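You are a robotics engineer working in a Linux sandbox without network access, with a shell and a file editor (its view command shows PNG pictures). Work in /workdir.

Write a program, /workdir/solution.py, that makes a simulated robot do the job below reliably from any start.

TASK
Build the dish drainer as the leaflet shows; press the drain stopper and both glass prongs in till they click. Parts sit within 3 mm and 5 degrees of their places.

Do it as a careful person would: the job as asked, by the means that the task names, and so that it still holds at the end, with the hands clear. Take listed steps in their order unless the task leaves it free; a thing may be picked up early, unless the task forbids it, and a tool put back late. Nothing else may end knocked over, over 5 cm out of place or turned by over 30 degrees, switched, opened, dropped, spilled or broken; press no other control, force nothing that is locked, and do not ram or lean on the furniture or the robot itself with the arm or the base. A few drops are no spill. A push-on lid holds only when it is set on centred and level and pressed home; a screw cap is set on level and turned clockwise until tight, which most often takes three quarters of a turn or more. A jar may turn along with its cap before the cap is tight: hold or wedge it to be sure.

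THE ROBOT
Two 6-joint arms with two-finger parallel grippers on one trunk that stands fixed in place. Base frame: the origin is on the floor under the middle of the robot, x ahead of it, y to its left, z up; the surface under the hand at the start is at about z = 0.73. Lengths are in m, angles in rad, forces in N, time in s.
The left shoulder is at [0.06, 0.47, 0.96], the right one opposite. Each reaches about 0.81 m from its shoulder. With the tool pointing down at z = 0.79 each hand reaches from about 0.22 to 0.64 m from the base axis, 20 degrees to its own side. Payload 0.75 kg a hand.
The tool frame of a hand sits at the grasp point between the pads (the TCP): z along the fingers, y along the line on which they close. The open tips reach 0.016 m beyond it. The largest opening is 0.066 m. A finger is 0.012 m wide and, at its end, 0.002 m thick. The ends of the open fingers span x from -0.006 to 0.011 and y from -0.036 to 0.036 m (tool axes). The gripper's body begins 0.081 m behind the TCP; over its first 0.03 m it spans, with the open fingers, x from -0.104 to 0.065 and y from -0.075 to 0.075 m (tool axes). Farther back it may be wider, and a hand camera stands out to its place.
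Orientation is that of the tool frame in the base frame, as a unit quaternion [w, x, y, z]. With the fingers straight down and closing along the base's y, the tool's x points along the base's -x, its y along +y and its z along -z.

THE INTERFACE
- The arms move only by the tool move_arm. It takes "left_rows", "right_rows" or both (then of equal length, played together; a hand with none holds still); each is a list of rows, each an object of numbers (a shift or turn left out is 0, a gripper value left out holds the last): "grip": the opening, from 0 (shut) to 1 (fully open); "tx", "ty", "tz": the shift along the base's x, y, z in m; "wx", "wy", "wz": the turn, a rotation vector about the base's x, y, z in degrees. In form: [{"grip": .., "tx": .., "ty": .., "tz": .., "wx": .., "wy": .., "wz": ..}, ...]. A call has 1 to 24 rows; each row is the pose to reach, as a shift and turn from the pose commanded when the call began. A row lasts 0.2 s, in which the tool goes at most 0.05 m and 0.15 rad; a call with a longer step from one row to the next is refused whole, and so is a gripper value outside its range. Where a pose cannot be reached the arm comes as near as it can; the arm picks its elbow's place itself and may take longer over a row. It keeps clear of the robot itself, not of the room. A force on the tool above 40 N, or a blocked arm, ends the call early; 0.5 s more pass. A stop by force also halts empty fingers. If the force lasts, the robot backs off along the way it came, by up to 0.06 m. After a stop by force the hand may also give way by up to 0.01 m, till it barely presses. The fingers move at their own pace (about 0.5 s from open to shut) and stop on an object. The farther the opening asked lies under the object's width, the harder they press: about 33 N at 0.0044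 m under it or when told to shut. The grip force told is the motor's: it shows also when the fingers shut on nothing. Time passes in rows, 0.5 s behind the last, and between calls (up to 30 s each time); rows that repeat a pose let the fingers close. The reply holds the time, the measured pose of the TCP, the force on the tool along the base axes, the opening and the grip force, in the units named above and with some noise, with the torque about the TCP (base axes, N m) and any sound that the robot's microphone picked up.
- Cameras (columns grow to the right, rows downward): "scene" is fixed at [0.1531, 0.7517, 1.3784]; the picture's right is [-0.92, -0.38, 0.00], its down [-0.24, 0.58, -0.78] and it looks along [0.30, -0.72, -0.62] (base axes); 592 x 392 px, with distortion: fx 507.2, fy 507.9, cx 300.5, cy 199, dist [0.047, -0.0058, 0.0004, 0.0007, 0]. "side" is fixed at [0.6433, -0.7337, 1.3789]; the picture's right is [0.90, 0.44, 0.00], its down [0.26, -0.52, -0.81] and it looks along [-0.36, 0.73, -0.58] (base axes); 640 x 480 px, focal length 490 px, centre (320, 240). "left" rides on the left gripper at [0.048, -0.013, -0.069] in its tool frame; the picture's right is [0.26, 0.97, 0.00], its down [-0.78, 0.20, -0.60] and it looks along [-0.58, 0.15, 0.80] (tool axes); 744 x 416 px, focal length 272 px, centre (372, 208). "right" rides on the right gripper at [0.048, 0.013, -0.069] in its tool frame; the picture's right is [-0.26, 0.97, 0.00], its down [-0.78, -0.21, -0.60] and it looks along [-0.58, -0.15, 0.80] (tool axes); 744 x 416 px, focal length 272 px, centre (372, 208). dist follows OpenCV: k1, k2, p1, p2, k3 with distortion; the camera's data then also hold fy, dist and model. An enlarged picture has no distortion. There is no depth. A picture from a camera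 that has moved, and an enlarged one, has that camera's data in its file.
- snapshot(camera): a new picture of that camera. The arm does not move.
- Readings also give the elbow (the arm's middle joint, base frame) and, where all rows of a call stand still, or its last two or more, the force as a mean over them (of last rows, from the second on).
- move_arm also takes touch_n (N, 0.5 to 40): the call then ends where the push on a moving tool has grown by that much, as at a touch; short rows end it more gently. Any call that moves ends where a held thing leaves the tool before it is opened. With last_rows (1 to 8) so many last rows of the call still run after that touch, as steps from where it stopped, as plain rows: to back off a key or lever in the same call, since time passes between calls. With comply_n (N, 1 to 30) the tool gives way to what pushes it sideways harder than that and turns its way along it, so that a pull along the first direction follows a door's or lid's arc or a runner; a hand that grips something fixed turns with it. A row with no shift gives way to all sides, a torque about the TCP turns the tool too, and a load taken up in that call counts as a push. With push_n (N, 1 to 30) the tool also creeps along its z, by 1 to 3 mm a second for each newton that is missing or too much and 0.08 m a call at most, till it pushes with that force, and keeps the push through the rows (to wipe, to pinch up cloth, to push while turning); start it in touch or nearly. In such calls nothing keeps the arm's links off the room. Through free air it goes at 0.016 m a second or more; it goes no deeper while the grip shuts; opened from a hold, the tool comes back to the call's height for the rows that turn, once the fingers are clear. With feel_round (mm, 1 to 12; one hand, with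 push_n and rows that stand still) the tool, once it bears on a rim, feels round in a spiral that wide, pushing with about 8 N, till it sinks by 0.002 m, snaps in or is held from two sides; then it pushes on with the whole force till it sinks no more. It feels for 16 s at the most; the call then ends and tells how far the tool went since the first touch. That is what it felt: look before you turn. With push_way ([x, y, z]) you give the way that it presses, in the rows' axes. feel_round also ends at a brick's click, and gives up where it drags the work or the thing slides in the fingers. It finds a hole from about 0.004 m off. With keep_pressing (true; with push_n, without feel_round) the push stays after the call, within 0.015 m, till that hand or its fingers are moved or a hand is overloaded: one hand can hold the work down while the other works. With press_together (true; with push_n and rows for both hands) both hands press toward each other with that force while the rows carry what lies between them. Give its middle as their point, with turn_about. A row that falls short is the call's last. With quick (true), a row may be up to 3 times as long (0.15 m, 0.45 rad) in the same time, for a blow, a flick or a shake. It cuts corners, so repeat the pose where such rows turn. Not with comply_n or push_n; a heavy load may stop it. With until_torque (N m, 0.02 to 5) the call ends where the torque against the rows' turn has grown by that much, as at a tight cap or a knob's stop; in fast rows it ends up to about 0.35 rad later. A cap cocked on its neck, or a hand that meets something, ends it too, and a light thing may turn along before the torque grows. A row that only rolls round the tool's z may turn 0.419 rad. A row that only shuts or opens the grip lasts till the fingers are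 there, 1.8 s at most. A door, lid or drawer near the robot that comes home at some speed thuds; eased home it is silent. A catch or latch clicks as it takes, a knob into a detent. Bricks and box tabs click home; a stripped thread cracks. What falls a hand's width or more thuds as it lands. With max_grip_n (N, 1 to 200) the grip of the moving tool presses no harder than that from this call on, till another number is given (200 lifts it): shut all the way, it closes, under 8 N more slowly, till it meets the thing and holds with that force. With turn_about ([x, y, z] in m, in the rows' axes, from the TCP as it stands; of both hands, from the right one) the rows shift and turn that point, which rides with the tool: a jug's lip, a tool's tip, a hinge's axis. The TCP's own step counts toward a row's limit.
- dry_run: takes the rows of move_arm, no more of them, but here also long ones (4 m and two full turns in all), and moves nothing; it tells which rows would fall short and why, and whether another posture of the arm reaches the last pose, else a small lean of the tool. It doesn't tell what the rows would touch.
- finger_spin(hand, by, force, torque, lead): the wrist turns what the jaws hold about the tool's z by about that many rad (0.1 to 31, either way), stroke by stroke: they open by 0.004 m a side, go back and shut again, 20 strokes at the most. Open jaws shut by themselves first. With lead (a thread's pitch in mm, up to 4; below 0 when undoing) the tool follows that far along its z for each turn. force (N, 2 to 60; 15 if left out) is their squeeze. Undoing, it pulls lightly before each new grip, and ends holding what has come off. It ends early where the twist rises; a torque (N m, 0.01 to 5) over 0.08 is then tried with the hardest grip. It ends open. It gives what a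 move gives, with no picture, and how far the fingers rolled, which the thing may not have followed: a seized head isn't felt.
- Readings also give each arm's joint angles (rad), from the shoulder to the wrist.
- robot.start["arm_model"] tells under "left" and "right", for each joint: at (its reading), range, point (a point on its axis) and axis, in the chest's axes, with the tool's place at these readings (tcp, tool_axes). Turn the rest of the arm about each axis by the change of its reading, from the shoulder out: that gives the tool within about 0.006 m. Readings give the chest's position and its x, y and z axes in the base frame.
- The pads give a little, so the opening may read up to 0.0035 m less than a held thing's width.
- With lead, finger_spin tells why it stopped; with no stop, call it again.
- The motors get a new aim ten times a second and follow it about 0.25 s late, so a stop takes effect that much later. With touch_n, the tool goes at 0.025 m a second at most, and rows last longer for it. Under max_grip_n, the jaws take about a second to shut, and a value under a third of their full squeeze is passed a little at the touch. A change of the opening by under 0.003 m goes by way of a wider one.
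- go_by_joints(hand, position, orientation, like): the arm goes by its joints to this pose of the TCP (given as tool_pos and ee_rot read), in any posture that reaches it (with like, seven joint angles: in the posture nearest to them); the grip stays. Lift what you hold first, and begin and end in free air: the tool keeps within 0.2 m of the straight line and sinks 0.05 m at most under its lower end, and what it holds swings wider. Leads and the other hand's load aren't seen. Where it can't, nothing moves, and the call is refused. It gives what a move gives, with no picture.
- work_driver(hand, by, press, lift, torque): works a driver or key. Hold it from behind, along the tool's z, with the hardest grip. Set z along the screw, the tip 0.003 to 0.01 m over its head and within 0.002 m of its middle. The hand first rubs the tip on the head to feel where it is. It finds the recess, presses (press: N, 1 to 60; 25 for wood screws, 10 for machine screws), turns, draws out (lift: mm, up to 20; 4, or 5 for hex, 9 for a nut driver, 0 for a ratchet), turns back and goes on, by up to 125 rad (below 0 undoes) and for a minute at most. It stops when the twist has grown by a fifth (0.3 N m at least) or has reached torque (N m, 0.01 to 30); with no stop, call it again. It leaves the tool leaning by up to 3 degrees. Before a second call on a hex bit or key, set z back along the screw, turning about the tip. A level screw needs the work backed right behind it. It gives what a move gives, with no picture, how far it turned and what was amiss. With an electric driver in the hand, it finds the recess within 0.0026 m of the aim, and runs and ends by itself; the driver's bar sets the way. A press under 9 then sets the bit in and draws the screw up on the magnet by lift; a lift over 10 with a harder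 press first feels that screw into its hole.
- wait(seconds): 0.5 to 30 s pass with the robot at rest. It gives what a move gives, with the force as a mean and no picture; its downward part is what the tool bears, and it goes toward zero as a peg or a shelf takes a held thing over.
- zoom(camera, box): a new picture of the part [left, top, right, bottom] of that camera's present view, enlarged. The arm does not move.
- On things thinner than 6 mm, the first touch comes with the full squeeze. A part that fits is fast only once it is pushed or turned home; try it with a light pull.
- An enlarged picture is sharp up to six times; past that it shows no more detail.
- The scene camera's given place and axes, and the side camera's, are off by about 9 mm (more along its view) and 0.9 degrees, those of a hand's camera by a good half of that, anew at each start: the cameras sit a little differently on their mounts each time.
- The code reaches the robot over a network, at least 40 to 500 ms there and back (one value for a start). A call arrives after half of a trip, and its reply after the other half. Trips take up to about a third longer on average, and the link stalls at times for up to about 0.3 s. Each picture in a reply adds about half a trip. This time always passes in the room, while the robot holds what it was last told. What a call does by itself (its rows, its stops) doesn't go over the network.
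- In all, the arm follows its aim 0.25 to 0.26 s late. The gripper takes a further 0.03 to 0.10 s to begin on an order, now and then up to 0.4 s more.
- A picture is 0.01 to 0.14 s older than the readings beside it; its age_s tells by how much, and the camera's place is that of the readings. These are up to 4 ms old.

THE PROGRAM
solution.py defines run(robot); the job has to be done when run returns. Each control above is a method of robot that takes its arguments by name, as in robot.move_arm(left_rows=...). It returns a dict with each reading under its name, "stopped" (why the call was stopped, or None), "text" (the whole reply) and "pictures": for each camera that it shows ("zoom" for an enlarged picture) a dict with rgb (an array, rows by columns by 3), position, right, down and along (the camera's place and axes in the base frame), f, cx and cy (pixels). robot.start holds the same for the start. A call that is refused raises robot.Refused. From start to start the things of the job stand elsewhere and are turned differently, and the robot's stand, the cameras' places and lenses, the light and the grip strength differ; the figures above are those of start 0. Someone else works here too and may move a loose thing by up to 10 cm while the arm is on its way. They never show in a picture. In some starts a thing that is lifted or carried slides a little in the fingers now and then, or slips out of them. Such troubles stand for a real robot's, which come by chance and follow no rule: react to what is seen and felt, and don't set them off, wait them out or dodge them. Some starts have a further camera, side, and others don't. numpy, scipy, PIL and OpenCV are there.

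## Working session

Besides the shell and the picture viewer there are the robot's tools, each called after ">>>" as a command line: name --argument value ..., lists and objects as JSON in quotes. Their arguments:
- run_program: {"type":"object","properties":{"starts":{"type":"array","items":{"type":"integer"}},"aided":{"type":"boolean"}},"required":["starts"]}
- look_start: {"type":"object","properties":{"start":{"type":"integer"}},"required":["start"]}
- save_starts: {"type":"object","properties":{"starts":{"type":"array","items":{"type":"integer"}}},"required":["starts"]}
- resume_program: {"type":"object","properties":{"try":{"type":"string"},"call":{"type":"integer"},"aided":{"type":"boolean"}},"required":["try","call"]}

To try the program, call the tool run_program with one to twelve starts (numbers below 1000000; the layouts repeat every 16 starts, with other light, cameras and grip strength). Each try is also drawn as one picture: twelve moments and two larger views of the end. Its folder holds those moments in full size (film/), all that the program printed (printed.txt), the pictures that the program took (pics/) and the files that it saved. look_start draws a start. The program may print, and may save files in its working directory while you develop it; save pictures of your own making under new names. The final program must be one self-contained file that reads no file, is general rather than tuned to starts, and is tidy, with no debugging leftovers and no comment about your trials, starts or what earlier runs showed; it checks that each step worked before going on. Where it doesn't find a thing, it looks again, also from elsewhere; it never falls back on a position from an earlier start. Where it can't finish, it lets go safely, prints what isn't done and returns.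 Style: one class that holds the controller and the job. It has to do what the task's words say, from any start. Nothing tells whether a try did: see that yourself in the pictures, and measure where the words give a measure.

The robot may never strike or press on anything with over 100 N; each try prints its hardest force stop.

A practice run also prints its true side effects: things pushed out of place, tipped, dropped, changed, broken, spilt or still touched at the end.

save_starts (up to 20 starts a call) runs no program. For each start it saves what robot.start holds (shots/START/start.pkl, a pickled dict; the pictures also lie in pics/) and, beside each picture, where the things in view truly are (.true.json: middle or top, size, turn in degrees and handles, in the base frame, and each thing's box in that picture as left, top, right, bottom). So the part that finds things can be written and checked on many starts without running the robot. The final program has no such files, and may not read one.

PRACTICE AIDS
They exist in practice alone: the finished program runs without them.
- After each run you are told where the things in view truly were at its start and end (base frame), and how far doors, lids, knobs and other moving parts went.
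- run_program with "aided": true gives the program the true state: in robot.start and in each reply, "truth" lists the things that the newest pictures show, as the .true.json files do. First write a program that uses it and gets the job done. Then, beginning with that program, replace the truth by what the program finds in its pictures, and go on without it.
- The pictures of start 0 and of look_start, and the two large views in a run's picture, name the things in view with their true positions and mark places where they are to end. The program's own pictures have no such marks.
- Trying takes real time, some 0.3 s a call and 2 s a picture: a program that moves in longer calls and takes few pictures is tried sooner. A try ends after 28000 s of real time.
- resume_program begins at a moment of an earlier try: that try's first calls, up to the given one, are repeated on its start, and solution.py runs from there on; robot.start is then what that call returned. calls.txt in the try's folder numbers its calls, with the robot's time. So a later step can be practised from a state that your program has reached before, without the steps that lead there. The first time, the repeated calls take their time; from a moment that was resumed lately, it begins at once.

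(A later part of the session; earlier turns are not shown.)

```bash
cd /workdir && cat src/c_est.py
```

```text
class DrainerBuilder:
    """The controller of both arms and the job."""

    # Standard deviations: joint zeros and sag; what they leave unexplained at a posture; camera mount.
    JOINT_SD = np.r_[np.array([0.7, 0.8, 1, 1.5, 2, 2.5]) * DEG, 0.03, 0.05, 0.15, 0.15]
    DRIFT_SD = np.r_[[1.2 * MM] * 3, [0.3 * DEG] * 3]
    MOUNT_SD = np.r_[3.5 * MM, 3.5 * MM, 7 * MM, [0.4 * DEG] * 3]
    # Plans that cost more than this call for a slide of the base or a change of hands.
    EASY = 1.3

    def __init__(self, robot):
        self.robot = robot
        self.random = np.random.default_rng(0)
        self.meshes = all_meshes()
        self.x, self.P = np.zeros(0), np.zeros((0, 0))
        self.view_slots = [self.new_slot(np.zeros(6)) for _ in range(16)]
        self.table = Record(kind='table', parent=None, rel=flat(z=TABLE), slot=self.new_slot([0, 0, 2 * MM, 0, 0, 0]))
        self.things = []
        self.fixtures = [TABLE_BOX, TRUNK_BOX]
        self.base = self.new_thing('base')
        self.first_place = None
        self.seats = [new_seat(*step) for step in STEPS]
        self.heard = ''
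        self.arms = [self.new_arm('left', 1), self.new_arm('right', -1)]
        self.take_readings(robot.start)
        for arm in self.arms:
            arm.command = arm.q.copy()
            arm.camera = Record(kind='camera', parent=arm, slot=self.new_slot(self.MOUNT_SD),
                                rel=inverse(arm.read) @ camera_pose(robot.start['pictures'][arm.name]))

    # ------------------------------------------------------------ what is where

    def new_slot(self, sd):
        """Adds unknowns to the filter."""
        slot = slice(len(self.x), len(self.x) + len(sd))
        self.x, self.P = np.pad(self.x, (0, len(sd))), np.pad(self.P, (0, len(sd)))
        self.loosen(slot, sd)
        return slot

    def loosen(self, slot, sd, keep=1.0, about=None):
        """Keeps a share of what the filter knows in a slot and adds new uncertainty, given in the axes about."""
        spread = np.diag(sd) if about is None else adjoint(about) * sd
        self.x[slot] *= keep
        self.P[slot] *= keep
        self.P[:, slot] *= keep
        self.P[slot, slot] += spread @ spread.T

    def new_arm(self, name, side):
        shoulder = np.add(self.robot.start['arm_model'][name]['point'][1], self.robot.start['chest position'])
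        return Record(kind='arm', name=name, side=side, shoulder=shoulder, q=None, held=None, play=np.zeros(6),
                      joint_slot=self.new_slot(self.JOINT_SD), drift_slot=self.new_slot(self.DRIFT_SD))

    def new_thing(self, kind):
        thing = Record(kind=kind, mesh=self.meshes[kind], parent=None, rel=np.eye(4), seat=None,
                       slot=self.new_slot(np.zeros(6)))
        self.things.append(thing)
        for part, place in STOCK.get(kind, []):
            along = 3 * MM if part == 'divider' else MM
            self.put(self.new_thing(part), thing, frame(np.array(place) * MM), [along, MM, 0.5 * MM] + [DEG] * 3)
        return thing

    def other(self, arm):
        return self.arms[arm is self.arms[0]]

    def take_readings(self, reply):
        for arm in self.arms:
            w, *xyz = reply[arm.name + '_ee_rot']
            arm.read = frame(reply[arm.name + '_tool_pos'], Rotation.from_quat([*xyz, w]).as_matrix())
            arm.opening = reply[arm.name + '_grip_width']
            arm.force = np.array(reply[arm.name + '_force'])
            q = joints_for(arm.shoulder, arm.read)
            if arm.q is not None:
                keep = np.exp(-norm((q - arm.q) * [1, 1, 1, 0.5, 0.5, 0.3]) / 1.5)
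                self.loosen(arm.drift_slot, self.DRIFT_SD * np.sqrt(1 - keep ** 2), keep)
            arm.q = q
        self.heard += str(reply.get('heard', ''))

    def tool_chain(self, arm, q):
        """The true tool pose at the joint readings q, and how it moves with the filter's unknowns."""
        T, axes, places = forward(arm.shoulder, q)
        weight_at = (T[:3, 3] + places[3]) / 2
        torque = (axes * np.cross(weight_at - places, [0, 0, -1])).sum(1)
        bending = np.c_[np.eye(6), np.diag(torque)[:, 1:5]]
        G = np.zeros((6, len(self.x)))
        G[:, arm.joint_slot] = np.c_[np.cross(places, axes), axes].T @ bending
        T = forward(arm.shoulder, q + bending @ self.x[arm.joint_slot])[0]
        return self.link(T, G, arm.drift_slot)

    def link(self, T, G, slot):
        T = T @ frame(self.x[slot][:3], rot(self.x[slot][3:]))
        G[:, slot] = adjoint(T)
        return T, G

    def chain(self, body, view=None):
        """Pose of a thing or a tool (as it was in a view), and how it moves with the filter's unknowns."""
        if body is None:
            return np.eye(4), np.zeros((6, len(self.x)))
        if body.kind == 'arm':
            T, G = self.tool_chain(body, view.q[body.name] if view else body.q)
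            return self.link(T, G, view.slot) if view and body is view.arm else (T, G)
        T, G = self.chain(body.parent, view)
        return self.link(T @ body.rel, G, body.slot) if body.slot else (T @ body.rel, G)

    def pose(self, body, view=None):
        return self.chain(body, view)[0]

    def put(self, thing, parent, rel, sd):
        """Gives a thing a new place, forgetting the old one."""
        thing.parent, thing.rel = parent, rel
        self.loosen(thing.slot, sd, keep=0)

    def hand_over(self, thing, parent, sd):
        """Lets a thing ride on another body from now on, staying where it is."""
        (T, G), (Tp, Gp) = self.chain(thing), self.chain(parent)
        A = np.eye(len(self.x))
        A[thing.slot] = adjoint(inverse(T)) @ (G - Gp)
        self.P = A @ self.P @ A.T
        self.x[thing.slot] = 0
        thing.parent, thing.rel = parent, inverse(Tp) @ T
        self.loosen(thing.slot, sd)

    def slide_sd(self, T, shift, turn):
        """Uncertainty, in its own axes, of a thing that can slide and spin on a level surface."""
        up = np.abs(T[2, :3])
        return np.r_[0.05 * MM + shift * np.sqrt(np.maximum(1 - up ** 2, 0)), 0.02 * DEG + turn * up]

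    def family(self, thing):
        return [thing] + [t for child in self.things if child.parent is thing for t in self.family(child)]

    def located(self):
        roots = [t for t in self.things if t.parent and t.parent.kind in ('table', 'arm')]
        return [t for root in roots for t in self.family(root)]

    # ------------------------------------------------------------ seeing

    def new_view(self, arm, picture, blur=1.0):
        slot = self.view_slots.pop(0)
        self.view_slots.append(slot)
        self.loosen(slot, blur * np.r_[[0.15 * MM] * 3, [0.05 * DEG] * 3], keep=0)
        q = {a.name: a.q for a in self.arms}
        q[arm.name] = joints_for(arm.shoulder, camera_pose(picture) @ inverse(arm.camera.rel))
        return Record(arm=arm, slot=slot, q=q, camera=arm.camera,
                      fingers=Record(kind='fingers', mesh=finger_mesh(arm.opening), parent=arm, rel=np.eye(4), slot=None),
                      image=picture['rgb'].astype('f4'), size=np.array(picture['rgb'].shape[1::-1]), f=picture['f'],
                      centre=np.array([picture['cx'], picture['cy']]) - 0.5, layers=None)

    def snapshot(self, arm, blur=1.0):
        return self.new_view(arm, self.robot.snapshot(camera=arm.name)['pictures'][arm.name], blur)

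    def close_up(self, arm, points):
        """An enlarged picture that takes in the given points."""
        lens = self.robot.start['pictures'][arm.name]
        X = carry(inverse(self.pose(arm.camera)), points)
        uv = project(Record(f=lens['f'], centre=np.array([lens['cx'], lens['cy']])), X)
        size = np.array(lens['rgb'].shape[1::-1])
        half = size * np.clip(((np.ptp(uv, axis=0) + 16) / size).max(), 0.2, 1) / 2
        if half[0] > 0.42 * size[0]:
            return self.snapshot(arm)
        middle = np.clip((uv.min(0) + uv.max(0)) / 2, half, size - half)
        box = [int(v) for v in np.r_[middle - half, middle + half]]
        return self.new_view(arm, self.robot.zoom(camera=arm.name, box=box)['pictures']['zoom'])

    def scene(self, view):
        """All models with their poses in a view's camera axes, and the way up in those axes."""
        W = inverse(self.pose(view.camera, view))
        scene = [(t.mesh, W @ self.pose(t, view)) for t in self.located() + [view.fingers]]
        far = self.other(view.arm)
        if far.held:
            scene.append((finger_mesh(far.opening), W @ self.pose(far)))
        return scene, W[:3, 2]

    def fit(self, view, thing, need=0.45):
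        """Fits a thing's edges in a view and, if enough of them are there, tells the filter.

        Returns the share of the edge points that were found, and their number.
        """
        prior, support, count, shrink = self.x.copy(), 0.0, 0, 1.0
        for _ in range(4):
            (C, Gc), (T, G) = self.chain(view.camera, view), self.chain(thing, view)
            H = adjoint(inverse(T)) @ (G - Gc)
            S = H @ self.P @ H.T + 1e-12 * np.eye(6)
            points = contour(view, thing.mesh, inverse(C) @ T, *self.scene(view))
            if points is None:
                self.x = prior
                return 0.0, count
            J, mean, stiffness = points.J, H @ (prior - self.x), np.linalg.inv(S)
            spread = np.minimum(np.sqrt(((J @ S) * J).sum(1)), 30) * shrink
            noise = np.hypot(0.6, 0.12 * MM * view.f / points.depth)
            offsets, merit = edges_across(view, points, 4 + 3 * np.percentile(spread, 80))
            step = np.zeros(6)
            if shrink == 1 and spread.mean() > 1.5:
                step = self.best_guess(J, S, offsets, merit, np.hypot(0.3 * spread, 1))
            for scale in (0.6, 0.45, 0.3, 0.2, 0.15, 0.1, 0.07):
                width = np.hypot(scale * spread, 1.2 * noise)
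                found, trust = match(offsets, merit, J @ step, width)
                weight = trust / width ** 2 * min(0.3, 50 / len(J))
                information = (J.T * weight) @ J
                step = np.linalg.solve(information + stiffness, J.T @ (weight * found) + stiffness @ mean)
            gain = self.P @ H.T @ stiffness
            self.x = prior + gain @ (step - mean)
            support, count = np.average(trust, weights=np.where(points.either, 0.3, 1)), len(J)
            if spread.mean() < 2.5 and np.abs(J @ step).mean() < 1.5:
                break
            shrink *= 0.3
        if support < need:
            self.x = prior
        else:
            self.P = self.P - gain @ (S - np.linalg.inv(information + stiffness)) @ gain.T
            self.P = (self.P + self.P.T) / 2
        return support, count

    def best_guess(self, J, S, offsets, merit, width):
        """Of many likely small motions of a model, the one that lays most of its contour on edges."""
        few = slice(None, None, max(1, len(J) // 70))
        root = np.linalg.cholesky(S)
        draws = np.vstack([np.zeros(6), 1.2 * self.random.normal(size=(700, 6))])
        for _ in range(3):
            miss = (offsets[few] - (draws @ (J[few] @ root).T)[:, :, None]) / width[few, None]
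            score = (merit[few] / (1 + 0.5 * miss ** 2)).max(2).mean(1) - 0.002 * (draws ** 2).sum(1)
            best = draws[np.argsort(-score)[:8]]
            draws = np.vstack([best, np.repeat(best, 30, 0) + 0.3 * self.random.normal(size=(240, 6))])
        return root @ best[0]

    def fit_all(self, views, things, need=0.45):
        """Fits things in views; returns the share of all their edge points that were found."""
        results = np.array([self.fit(view, thing, need) for thing in things for view in views])
        return results.prod(1).sum() / max(results[:, 1].sum(), 25)

    def layers_at(self, views, height):
        """The views' colour layers laid on a level plane."""
        total = 0
        for view in views:
            W = inverse(self.pose(view.camera, view))
            if view.layers is None:
                hidden = np.zeros(view.image.shape[:2], np.uint8)
                model = view.fingers.mesh
                corners = project(view, carry(W @ self.pose(view.fingers, view), model.V))[model.F]
                for triangle in np.clip(corners, -5000, 5000).astype(np.int32):
                    cv2.fillConvexPoly(hidden, triangle, 1)
                view.layers = colour_layers(view, cv2.dilate(hidden, np.ones((9, 9))) > 0)
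            X = carry(W, np.dstack([GRID, np.full(GRID.shape[:2], TABLE + height)]))
            total = total + cv2.remap(view.layers, project(view, X).astype('f4'), None, cv2.INTER_LINEAR)
        return total[..., :-1] / np.maximum(total[..., -1:], 0.7)

    def candidates(self, thing, views, rest, near):
        """Poses on the table, best first, at which the colours suit a thing that lies as in rest."""
        self.put(thing, self.table, rest, np.zeros(6))
        patches = {}
        for member in self.family(thing):
            corners = carry(inverse(self.pose(self.table)) @ self.pose(member), member.mesh.V)[member.mesh.F]
            for index, paints in enumerate(LAYERS):
                if set(paints) & set(member.mesh.paint):
                    patches.setdefault(index, []).extend(corners[np.isin(member.mesh.paint, paints)])
        thing.parent = None
        yaws = np.arange(0, 360, 5 if thing.mesh.half.max() > 0.06 else 12) * DEG
        scores = np.ones((len(yaws),) + GRID.shape[:2], 'f4')
        for index, patch in patches.items():
            patch = np.array(patch)
            layer = self.layers_at(views, patch[..., 2].max() - 5 * MM)[..., index].copy()
            area = np.cross(patch[:, 1] - patch[:, 0], patch[:, 2] - patch[:, 0])[:, 2]
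            patch = patch[area > 0.02 * area.max()]
            for k, yaw in enumerate(yaws):
                scores[k] *= 0.1 + np.maximum(footprint_score(layer, carry(flat(yaw=yaw), patch)[..., :2]), 0)
        best = scores.max(0) ** (1 / len(patches)) - 0.1
        if near is not None:
            best[norm(GRID - near[0][:2]) > near[1]] = 0
        taken = [self.box(known) for known in self.located() if known.parent is self.table]
        if self.first_place is not None:
            taken.append((self.first_place @ flat(0.35), np.array([0.2, 0.2, 1])))
        for T, half in taken:
            best[box_distance(np.dstack([GRID, np.full(best.shape, T[2, 3])]), (T, half)) < 8 * MM] = 0
        found = []
        while len(found) < 4 and best.max() > max(0.08, 0.5 * found[0][0] if found else 0):
            cell = np.unravel_index(best.argmax(), best.shape)
            found.append((best[cell], flat(*GRID[cell], 0, yaws[scores[(slice(None), *cell)].argmax()]) @ rest))
            best[norm(GRID - GRID[cell]) < 0.7 * thing.mesh.half.max() + 0.01] = 0
        return found

    def find(self, thing, views, near=None):
        """Searches views for a thing on the table, anywhere or within near = (point, radius)."""
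        guesses = self.candidates(thing, views, np.eye(4), near)
        if thing.kind == 'base':
            guesses = [(score, rel @ flat(yaw=turn)) for score, rel in guesses[:2] for turn in (0, np.pi)]
        before, trials = (self.x, self.P), []
        for score, rel in guesses:
            self.x, self.P = before[0].copy(), before[1].copy()
            self.put(thing, self.table, rel, self.slide_sd(rel, 5 * MM, min(4 * MM / thing.mesh.half.max(), 8 * DEG)))
            support = self.fit_all(self.clearest(views, thing), self.family(thing))
            trials.append((support + score, support, rel, self.x, self.P))
        trials = [t for t in trials if t[1] > 0.45]
        if trials:
            thing.rel, self.x, self.P = max(trials, key=lambda t: t[0])[2:]
        else:
            thing.parent, (self.x, self.P) = None, before
        return bool(trials)

    def clearest(self, views, thing):
        """The views that show most of a thing, two of each hand at the most."""
        shown = []
        for view in views:
            M = inverse(self.pose(view.camera, view)) @ self.pose(thing, view)
            points = contour(view, thing.mesh, M, *self.scene(view))
            if points is not None:
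                shown.append((len(points.uv), view))
        shown.sort(key=lambda s: -s[0])
        best = []
        for count, view in shown:
            if count > 0.4 * shown[0][0] and sum(v.arm is view.arm for v in best) < 2:
                best.append(view)
        return best

    def box(self, thing):
        return self.pose(thing) @ frame(thing.mesh.middle), thing.mesh.half
```

```bash
cd /workdir && cat src/d_move.py src/e_plan.py
```

```text
    # ------------------------------------------------------------ moving

    def joints_to(self, arm, T):
        """The joint readings at which the tool truly has the pose T, or comes nearest to it."""
        q = joints_for(arm.shoulder, T)
        for _ in range(3):
            read = T @ inverse(self.tool_chain(arm, q)[0]) @ forward(arm.shoulder, q)[0]
            wrist = wrist_of(read) - arm.shoulder
            read[:3, 3] -= wrist * max(1 - REACH / norm(wrist), 0)
            q = joints_for(arm.shoulder, read)
        return q

    def send(self, arm, commands, opening=None):
        """Plays joint commands as rows. Raises RuntimeError where the robot ends them early."""
        grip = {} if opening is None else {'grip': float(np.clip(opening / OPENING, 0, 1))}
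        dense = [arm.command]
        for q in commands:
            step = gap(forward(arm.shoulder, dense[-1])[0], forward(arm.shoulder, q)[0])
            dense.extend(np.linspace(dense[-1], q, 2 + int(max(norm(step[:3]) / 0.045, norm(step[3:]) / 0.14)))[1:])
        for first in range(1, len(dense), 24):
            origin, batch = forward(arm.shoulder, arm.command)[0], dense[first:first + 24]
            steps = [gap(origin, forward(arm.shoulder, q)[0]) / [1, 1, 1, DEG, DEG, DEG] for q in batch]
            rows = [dict(zip(('tx', 'ty', 'tz', 'wx', 'wy', 'wz'), step.tolist()), **grip) for step in steps]
            reply = self.robot.move_arm(**{arm.name + '_rows': rows})
            self.take_readings(reply)
            arm.command = batch[-1]
            trouble = reply['stopped'] or next((key for key in reply if 'out of reach' in key), None)
            if trouble:
                arm.command, arm.play = arm.q, np.zeros(6)
                raise RuntimeError(trouble)

    def follow(self, arm, waypoints, pace=0.035, opening=None, push=None):
        """Moves through joint waypoints at a pace per row, leading each joint by its friction.

        With push, the hand may touch something, and ends up pressing down with about that many newtons.
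        """
        Q = np.array([arm.q, *waypoints])
        poses = [forward(arm.shoulder, q)[0] for q in Q]
        steps = np.array([gap(a, b) for a, b in zip(poses, poses[1:])])
        lengths = np.max([norm(steps[:, :3]), 0.28 * norm(steps[:, 3:]), 0.15 * np.abs(np.diff(Q, axis=0)).max(1)], 0)
        clock = np.r_[0, np.cumsum(lengths / pace + 1e-9)]
        ticks = np.linspace(0, clock[-1], 2 + int(clock[-1]))
        path = np.array([np.interp(ticks, clock, joint) for joint in Q.T]).T
        commands = []
        for q, change in zip(path, np.diff(path, axis=0, append=path[-1:])):
            arm.play = np.clip(arm.play + 10 * change, -FRICTION_PLAY, FRICTION_PLAY)
            commands.append(q + arm.play)
        if push:
            point = self.pose(arm.held or arm)[:3, 3]
            commands = list(commands - push * SOFTNESS * jacobian(arm.shoulder, arm.q, point)[2])
        far = int(lengths.sum() > 0.02)
        self.send(arm, commands + commands[-1:] * far, opening)
        if push is None:
            arm.command = arm.command + (1 if far else 0.6) * (arm.q + arm.play - arm.command)

    def straight(self, arm, start, goal):
        step = gap(start, goal)
        shares = np.linspace(0, 1, 2 + int(norm(step[:3]) / 0.012))[1:]
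        return [self.joints_to(arm, moved(start, share * step)) for share in shares]

    def line(self, arm, goal, pace=0.02, opening=None, push=None):
        self.follow(arm, self.straight(arm, self.pose(arm), goal), pace, opening, push)

    def steer(self, arm, goal, slack=0.8 * DEG, push=None):
        """A small, exact move. Shoulder and elbow stick, so they are not reversed for a slight tilt."""
        step = self.joints_to(arm, goal) - arm.q
        J = jacobian(arm.shoulder, arm.q, self.pose(arm.held or arm)[:3, 3])
        weights, wanted, free = np.array([1, 1, 0.3, 0.03, 0.03, 0.1]), J @ step, np.ones(6)
        for joint in (2, 1):
            if step[joint] * arm.play[joint] < 0:
                fewer = free * (np.arange(6) != joint)
                trial = np.linalg.lstsq(weights[:, None] * J * fewer, weights * wanted, rcond=1e-9)[0]
                miss = J @ trial - wanted
                if norm(miss[3:]) < slack and abs(miss[2]) < 1.5 * MM:
                    step, free = trial, fewer
        self.follow(arm, [arm.q + step], 0.006, push=push)

    def relax(self, arm):
        """Takes all load off the joints, so that the hand stays put when it lets go."""
        arm.play = np.zeros(6)
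        self.send(arm, np.linspace(arm.command, arm.q, 3)[1:])

    def set_grip(self, arm, opening):
        self.send(arm, [arm.command], opening)

    # ------------------------------------------------------------ keeping clear

    def balls(self, arm, q):
        """Balls in the base frame that cover an arm's hand, its forearm and what it holds."""
        T, _, places = forward(arm.shoulder, q)
        hand = self.carried_balls(arm)
        return np.vstack([np.c_[carry(T, hand[:, :3]), hand[:, 3]],
                          np.c_[np.linspace(places[2], places[3], 7), np.full(7, 0.045)]])

    def carried_balls(self, arm):
        balls = hand_balls(arm.opening, arm.side)
        if arm.held:
            corners = carry(self.in_hand(arm), arm.held.mesh.corners)
            balls = np.vstack([balls, np.c_[corners, np.full(8, 3 * MM)]])
        return balls

    def in_hand(self, arm):
        return inverse(self.pose(arm)) @ self.pose(arm.held)

    def obstacles(self, but=()):
        standing = [t for t in self.located() if t.parent.kind != 'arm' and not any(t is b for b in but)]
        return self.fixtures + [self.box(t) for t in standing]

    def crowding(self, poses, balls, boxes, margin):
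        """A cost for tool poses that rises from 0 at the margin to 4 where a ball touches a box."""
        centres = carry(poses, balls[:, :3])
        room = np.min([box_distance(centres, box) for box in boxes], 0) - balls[:, 3]
        return 4 * np.maximum(1 - room / margin, 0).max(-1) ** 2

    def elbow_room(self, arm, waypoints):
        """The least distance to the other arm on a way."""
        far = self.balls(self.other(arm), self.other(arm).q)
        near = np.vstack([self.balls(arm, q) for q in waypoints])
        return (norm(near[:, None, :3] - far[:, :3]) - near[:, 3:] - far[:, 3]).min()

    def route(self, arm, goal):
        """Joint waypoints to a pose, rising only as far as is needed to clear things."""
        start, balls, boxes = self.pose(arm), self.carried_balls(arm), self.obstacles()
        options = []
        for level in TABLE + np.array([0, 0.1, 0.15, 0.2, 0.29]):
            up, over = (raised(T, max(level - (carry(T, balls[:, :3])[:, 2] - balls[:, 3]).min(), 0))
                        for T in (start, goal))
            across = np.linspace(self.joints_to(arm, up), self.joints_to(arm, over), 16)
            poses = np.array([self.tool_chain(arm, q)[0] for q in across])
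            options.append((self.crowding(poses, balls, boxes, 0.03).max() + 0.5 * level, level, up, over, across))
        _, _, up, over, across = min(options, key=lambda option: option[:2])
        return self.straight(arm, start, up) + list(across[1:]) + self.straight(arm, over, goal)

    def travel(self, arm, goal, opening=None):
        way = self.route(arm, goal)
        if self.elbow_room(arm, way) < 0.04:
            self.park(self.other(arm))
        self.follow(arm, way, 0.028 if arm.held else 0.04, opening)

    def park(self, arm):
        self.follow(arm, self.route(arm, frame((0.36, 0.42 * arm.side, 1.03), attitude(0, 0))))

    def watch(self, arm, points, distance, tilt, avoid=(), unlike=None):
        """Brings a free hand to where its camera has a clear sight of the points.

        It keeps away from the other arm and from that arm's postures in avoid, and from the pose unlike.
        """
        sight = np.array([-0.37, 0.14 * arm.side, 0.92])
        choices = np.array(list(product(range(0, 360, 15), range(-30, 50, 15), (0.17, 0.2, 0.24, 0.28, 0.33, 0.4, 0.5))))
        poses = np.array([frame(points.mean(0), attitude(h, t)) @ frame(-d * sight - arm.camera.rel[:3, 3])
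                          for h, t, d in choices])
        cost = strain(arm.shoulder, poses) + np.abs(choices[:, 1] - tilt) / 50 + 8 * np.abs(choices[:, 2] - distance)
        poses, cost = poses[cost < 6], cost[cost < 6]
        if not len(poses):
            return False
        balls, other = hand_balls(OPENING, arm.side), self.other(arm)
        far = np.vstack([self.balls(other, q) for q in [other.q, *avoid]])
        cost += self.crowding(poses, balls, self.obstacles(), 0.05) ** 2
        rays = points + np.linspace(0.06, 0.9, 22)[:, None, None, None] * ((poses @ arm.camera.rel)[:, None, :3, 3] - points)
        for thing in self.located():
            if thing.parent.kind != 'arm' and box_distance(points, self.box(thing)).min() > 0:
                cost += (box_distance(rays, self.box(thing)) < 4 * MM).any(0).mean(1) * (0.5 if thing.kind == 'hoop' else 2)
        for k in np.argsort(cost)[:150]:
            room = (norm(carry(poses[k], balls[:, :3])[:, None] - far[:, :3]) - balls[:, 3:] - far[:, 3]).min()
            blocked = (norm(rays[:, k, :, None] - far[:, :3]) < far[:, 3]).any((0, 2)).mean()
            cost[k] += 10 * max(1 - room / 0.07, 0) ** 2 + 2 * blocked - 100
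        if unlike is not None:
            cost += 1.5 * np.exp(-(norm(poses[:, :3, 3] - unlike[:3, 3]) / 0.07) ** 2)
        for k in np.argsort(cost)[:12]:
            way = self.route(arm, poses[k])
            if self.elbow_room(arm, way) > 0.03:
                if norm(way[-1] - arm.q) > 0.08:
                    self.follow(arm, way, 0.04, OPENING)
                return True
        return False
    # ------------------------------------------------------------ planning

    def seat_pose(self, seat):
        if seat.kind == 'divider':
            return self.pose(self.fitted('cup')[0]) @ seat.rel
        T = self.pose(self.base) @ seat.rel
        rails = self.fitted('rail')
        if seat.kind == 'hoop' and len(rails) == 2:
            a, b = (carry(self.pose(rail), [seat.rel[:3, 3] * [1, 0, 0] - rail.rel[:3, 3] * [1, 0, 0]])[0] for rail in rails)
            T = flat(*(a + b)[:2] / 2, T[2, 3], np.arctan2(a[0] - b[0], b[1] - a[1]))
        return T

    def fitted(self, kind):
        return [seat.part for seat in self.seats if seat.kind == kind and seat.part]

    def holds(self, kind):
        """Ways to hold a part. Each has tool poses in the part's axes that differ only by its symmetry."""
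        found = []
        for rank, (height, width, opening, heading, step, most) in enumerate(HOLDS[kind]):
            for tilt, lean in product(range(-most, most + 1, 5), (0, -12, 12, -22, 22) if kind == 'rail' else (0,)):
                tools = [frame((0, 0, height * MM), attitude(h, tilt, lean)) @ frame(-PAD) for h in range(heading, 360, step)]
                found.append(Record(tools=np.array(tools), width=width * MM, opening=opening * MM,
                                    cost=0.5 * (tilt / most) ** 2 + 0.5 * rank + abs(lean) / 15))
        return found

    def grasp_costs(self, arm, holds, T, lift, part=None):
        """For each hold the cost of its tool poses on a part at T; with part, its surroundings count too."""
        costs = []
        if part:
            beside = self.obstacles(but=(part, self.base))
            below = [self.box(self.base), (T @ frame(part.mesh.middle), part.mesh.half)]
        poses = T @ np.concatenate([hold.tools for hold in holds])
        effort = np.maximum(strain(arm.shoulder, poses), strain(arm.shoulder, raised(poses, lift)))
        for hold, cost in zip(holds, np.split(effort, np.cumsum([len(hold.tools) for hold in holds]))):
            if part and cost.min() < 10:
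                balls = hand_balls(hold.opening, arm.side)
                cost = (cost + self.crowding(T @ hold.tools, balls, beside, 3 * MM + 0.6 * balls[:, 3])
                        + self.crowding(T @ hold.tools, balls[balls[:, 2] < -0.06], below, 0.015))
            costs.append(cost)
        return costs

    def pick_options(self, kind):
        """Each loose part of a kind with each arm, and the costs of taking it by each hold."""
        holds = self.holds(kind)
        return holds, [(part, arm, self.grasp_costs(arm, holds, self.pose(part), 0.05, part))
                       for part in self.located() if part.kind == kind and not part.seat for arm in self.arms]

    def best_plan(self, seat):
        """The cheapest way to bring some part to a seat."""
        holds, options = self.pick_options(seat.kind)
        plans = []
        for part, arm, picks in options:
            puts = self.grasp_costs(arm, holds, self.seat_pose(seat), seat.lift, part)
            for hold, pick, put in zip(holds, picks, puts):
                tool = hold.tools[pick.argmin()]
                plans.append(Record(cost=hold.cost + pick.min() + put.min(), part=part, arm=arm, hold=hold, seat=seat,
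                                    tool=tool, spin=hold.tools[put.argmin()] @ inverse(tool)))
        if not plans:
            raise RuntimeError('no %s is in sight' % seat.kind)
        return min(plans, key=lambda plan: plan.cost)

    def base_ways(self):
        """Shifts of the base that are free of other things, each with the corner of its way."""
        T, half = self.box(self.base)
        others = [t for t in self.located() if t.parent is self.table and t is not self.base]
        outline = np.array(list(product(np.linspace(-1, 1, 13), np.linspace(-1, 1, 7), [0])))
        points = np.vstack([carry(self.box(t)[0], outline * t.mesh.half) for t in others]) * [1, 1, 0] + [0, 0, T[2, 3]]
        margin = np.minimum(box_distance(points, (T, half)) - MM, 0.012)
        home = self.first_place[:3, 3] - self.pose(self.base)[:3, 3]
        ways = []
        for dx, dy in product(np.arange(-0.1, 0.011, 0.0125), np.arange(-0.24, 0.241, 0.015)):
            shift = (home + [dx, dy, 0]) * [1, 1, 0]
            for corner in (shift / 2, shift * [1, 0, 0], shift * [0, 1, 0]):
                stops = np.vstack([np.linspace(0, corner, 6), np.linspace(corner, shift, 6)])
                if (box_distance(points - stops[:, None], (T, half)) > margin).all():
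                    ways.append((shift, corner))
                    break
        return ways

    def shift_costs(self, seats, shifts):
        """For each shift of the base, the cost of serving each of the seats."""
        table, known = [], {}
        for seat in seats:
            if seat.kind not in known:
                known[seat.kind] = self.pick_options(seat.kind)
            holds, options = known[seat.kind]
            T = self.pose(self.base) @ (flat(*np.array(CUP) * MM, 8 * MM) if seat.kind == 'divider' else np.eye(4)) @ seat.rel
            poses = np.array([frame(shift) for shift in shifts])[:, None] @ T @ np.concatenate([h.tools for h in holds])
            best = np.full(len(shifts), 1e3)
            for arm in self.arms:
                picks = [[h.cost + c.min() for h, c in zip(holds, costs)] for _, a, costs in options if a is arm]
                if picks and np.min(picks) < 10:
                    puts = [strain(arm.shoulder, raised(poses.reshape(-1, 4, 4), lift)) for lift in (0, seat.lift)]
                    picks = np.repeat(np.min(picks, 0), [len(h.tools) for h in holds])
                    best = np.minimum(best, (np.max(puts, 0).reshape(len(shifts), -1) + picks).min(1))
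            table.append(best)
        return np.array(table).T

    def rim_hold(self, stops):
        """The cheapest pinch on the base's rim for sliding it by the given shifts: cost, arm and tool pose."""
        spots = ([(x, y, 0) for x in (-100, -50, 0, 50, 100) for y in (-103, 103)]
                 + [(x, y, 90) for x in (-158, 158) for y in (-60, 0, 60)])
        choices = [(x, y, heading + turn, tilt) for x, y, heading in spots for turn in (0, 180) for tilt in (-25, 0, 25)]
        tools = np.array([frame(np.array([x, y, 17]) * MM, attitude(h, t)) @ frame(-PAD) for x, y, h, t in choices])
        base, options = self.pose(self.base), []
        own = [self.box(t) for t in self.family(self.base)[1:]] + [TABLE_BOX]
        lever = np.abs(np.cross((base @ tools)[:, :3, 3] - base[:3, 3], stops[-1] / norm(stops[-1]))[:, 2])
        for arm in (a for a in self.arms if not a.held):
            balls = hand_balls(0.016, arm.side)
            margin = 3 * MM + 0.6 * balls[:, 3]
            along = [frame(stop) @ base @ tools for stop in [np.zeros(3), *stops]]
            cost = np.max([strain(arm.shoulder, poses) + self.crowding(poses, balls, self.obstacles(self.family(self.base)), margin)
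                           for poses in along], 0)
            cost += self.crowding(base @ tools, balls, own, margin) + 6 * lever + np.abs(choices)[:, 3] / 80
            options.append((cost.min(), arm, tools[cost.argmin()]))
        return min(options, key=lambda option: option[0])

    def best_slide(self, seat):
        """A slide of the base that eases this seat and, as far as it can, the later ones; or None."""
        ways = [(np.zeros(3), None)] + self.base_ways()
        shifts = np.array([shift for shift, _ in ways])
        later = [s for s in self.seats if not s.part and s is not seat]
        costs = self.shift_costs([seat] + later, shifts)
        weights = np.array([0.5 if s.kind == seat.kind else 0.15 for s in later])
        total = costs[:, 0] + np.minimum(costs[:, 1:], 2.5) @ weights + 2 * norm(shifts)
        for k in np.argsort(total)[:15]:
            if total[k] < total[0] - 0.5 and costs[k, 0] < costs[0, 0] - 0.3:
                stops = ways[k][::-1]
                cost, arm, tool = self.rim_hold(stops)
                if cost < 3:
                    return Record(arm=arm, tool=tool, stops=stops)
        return None
```

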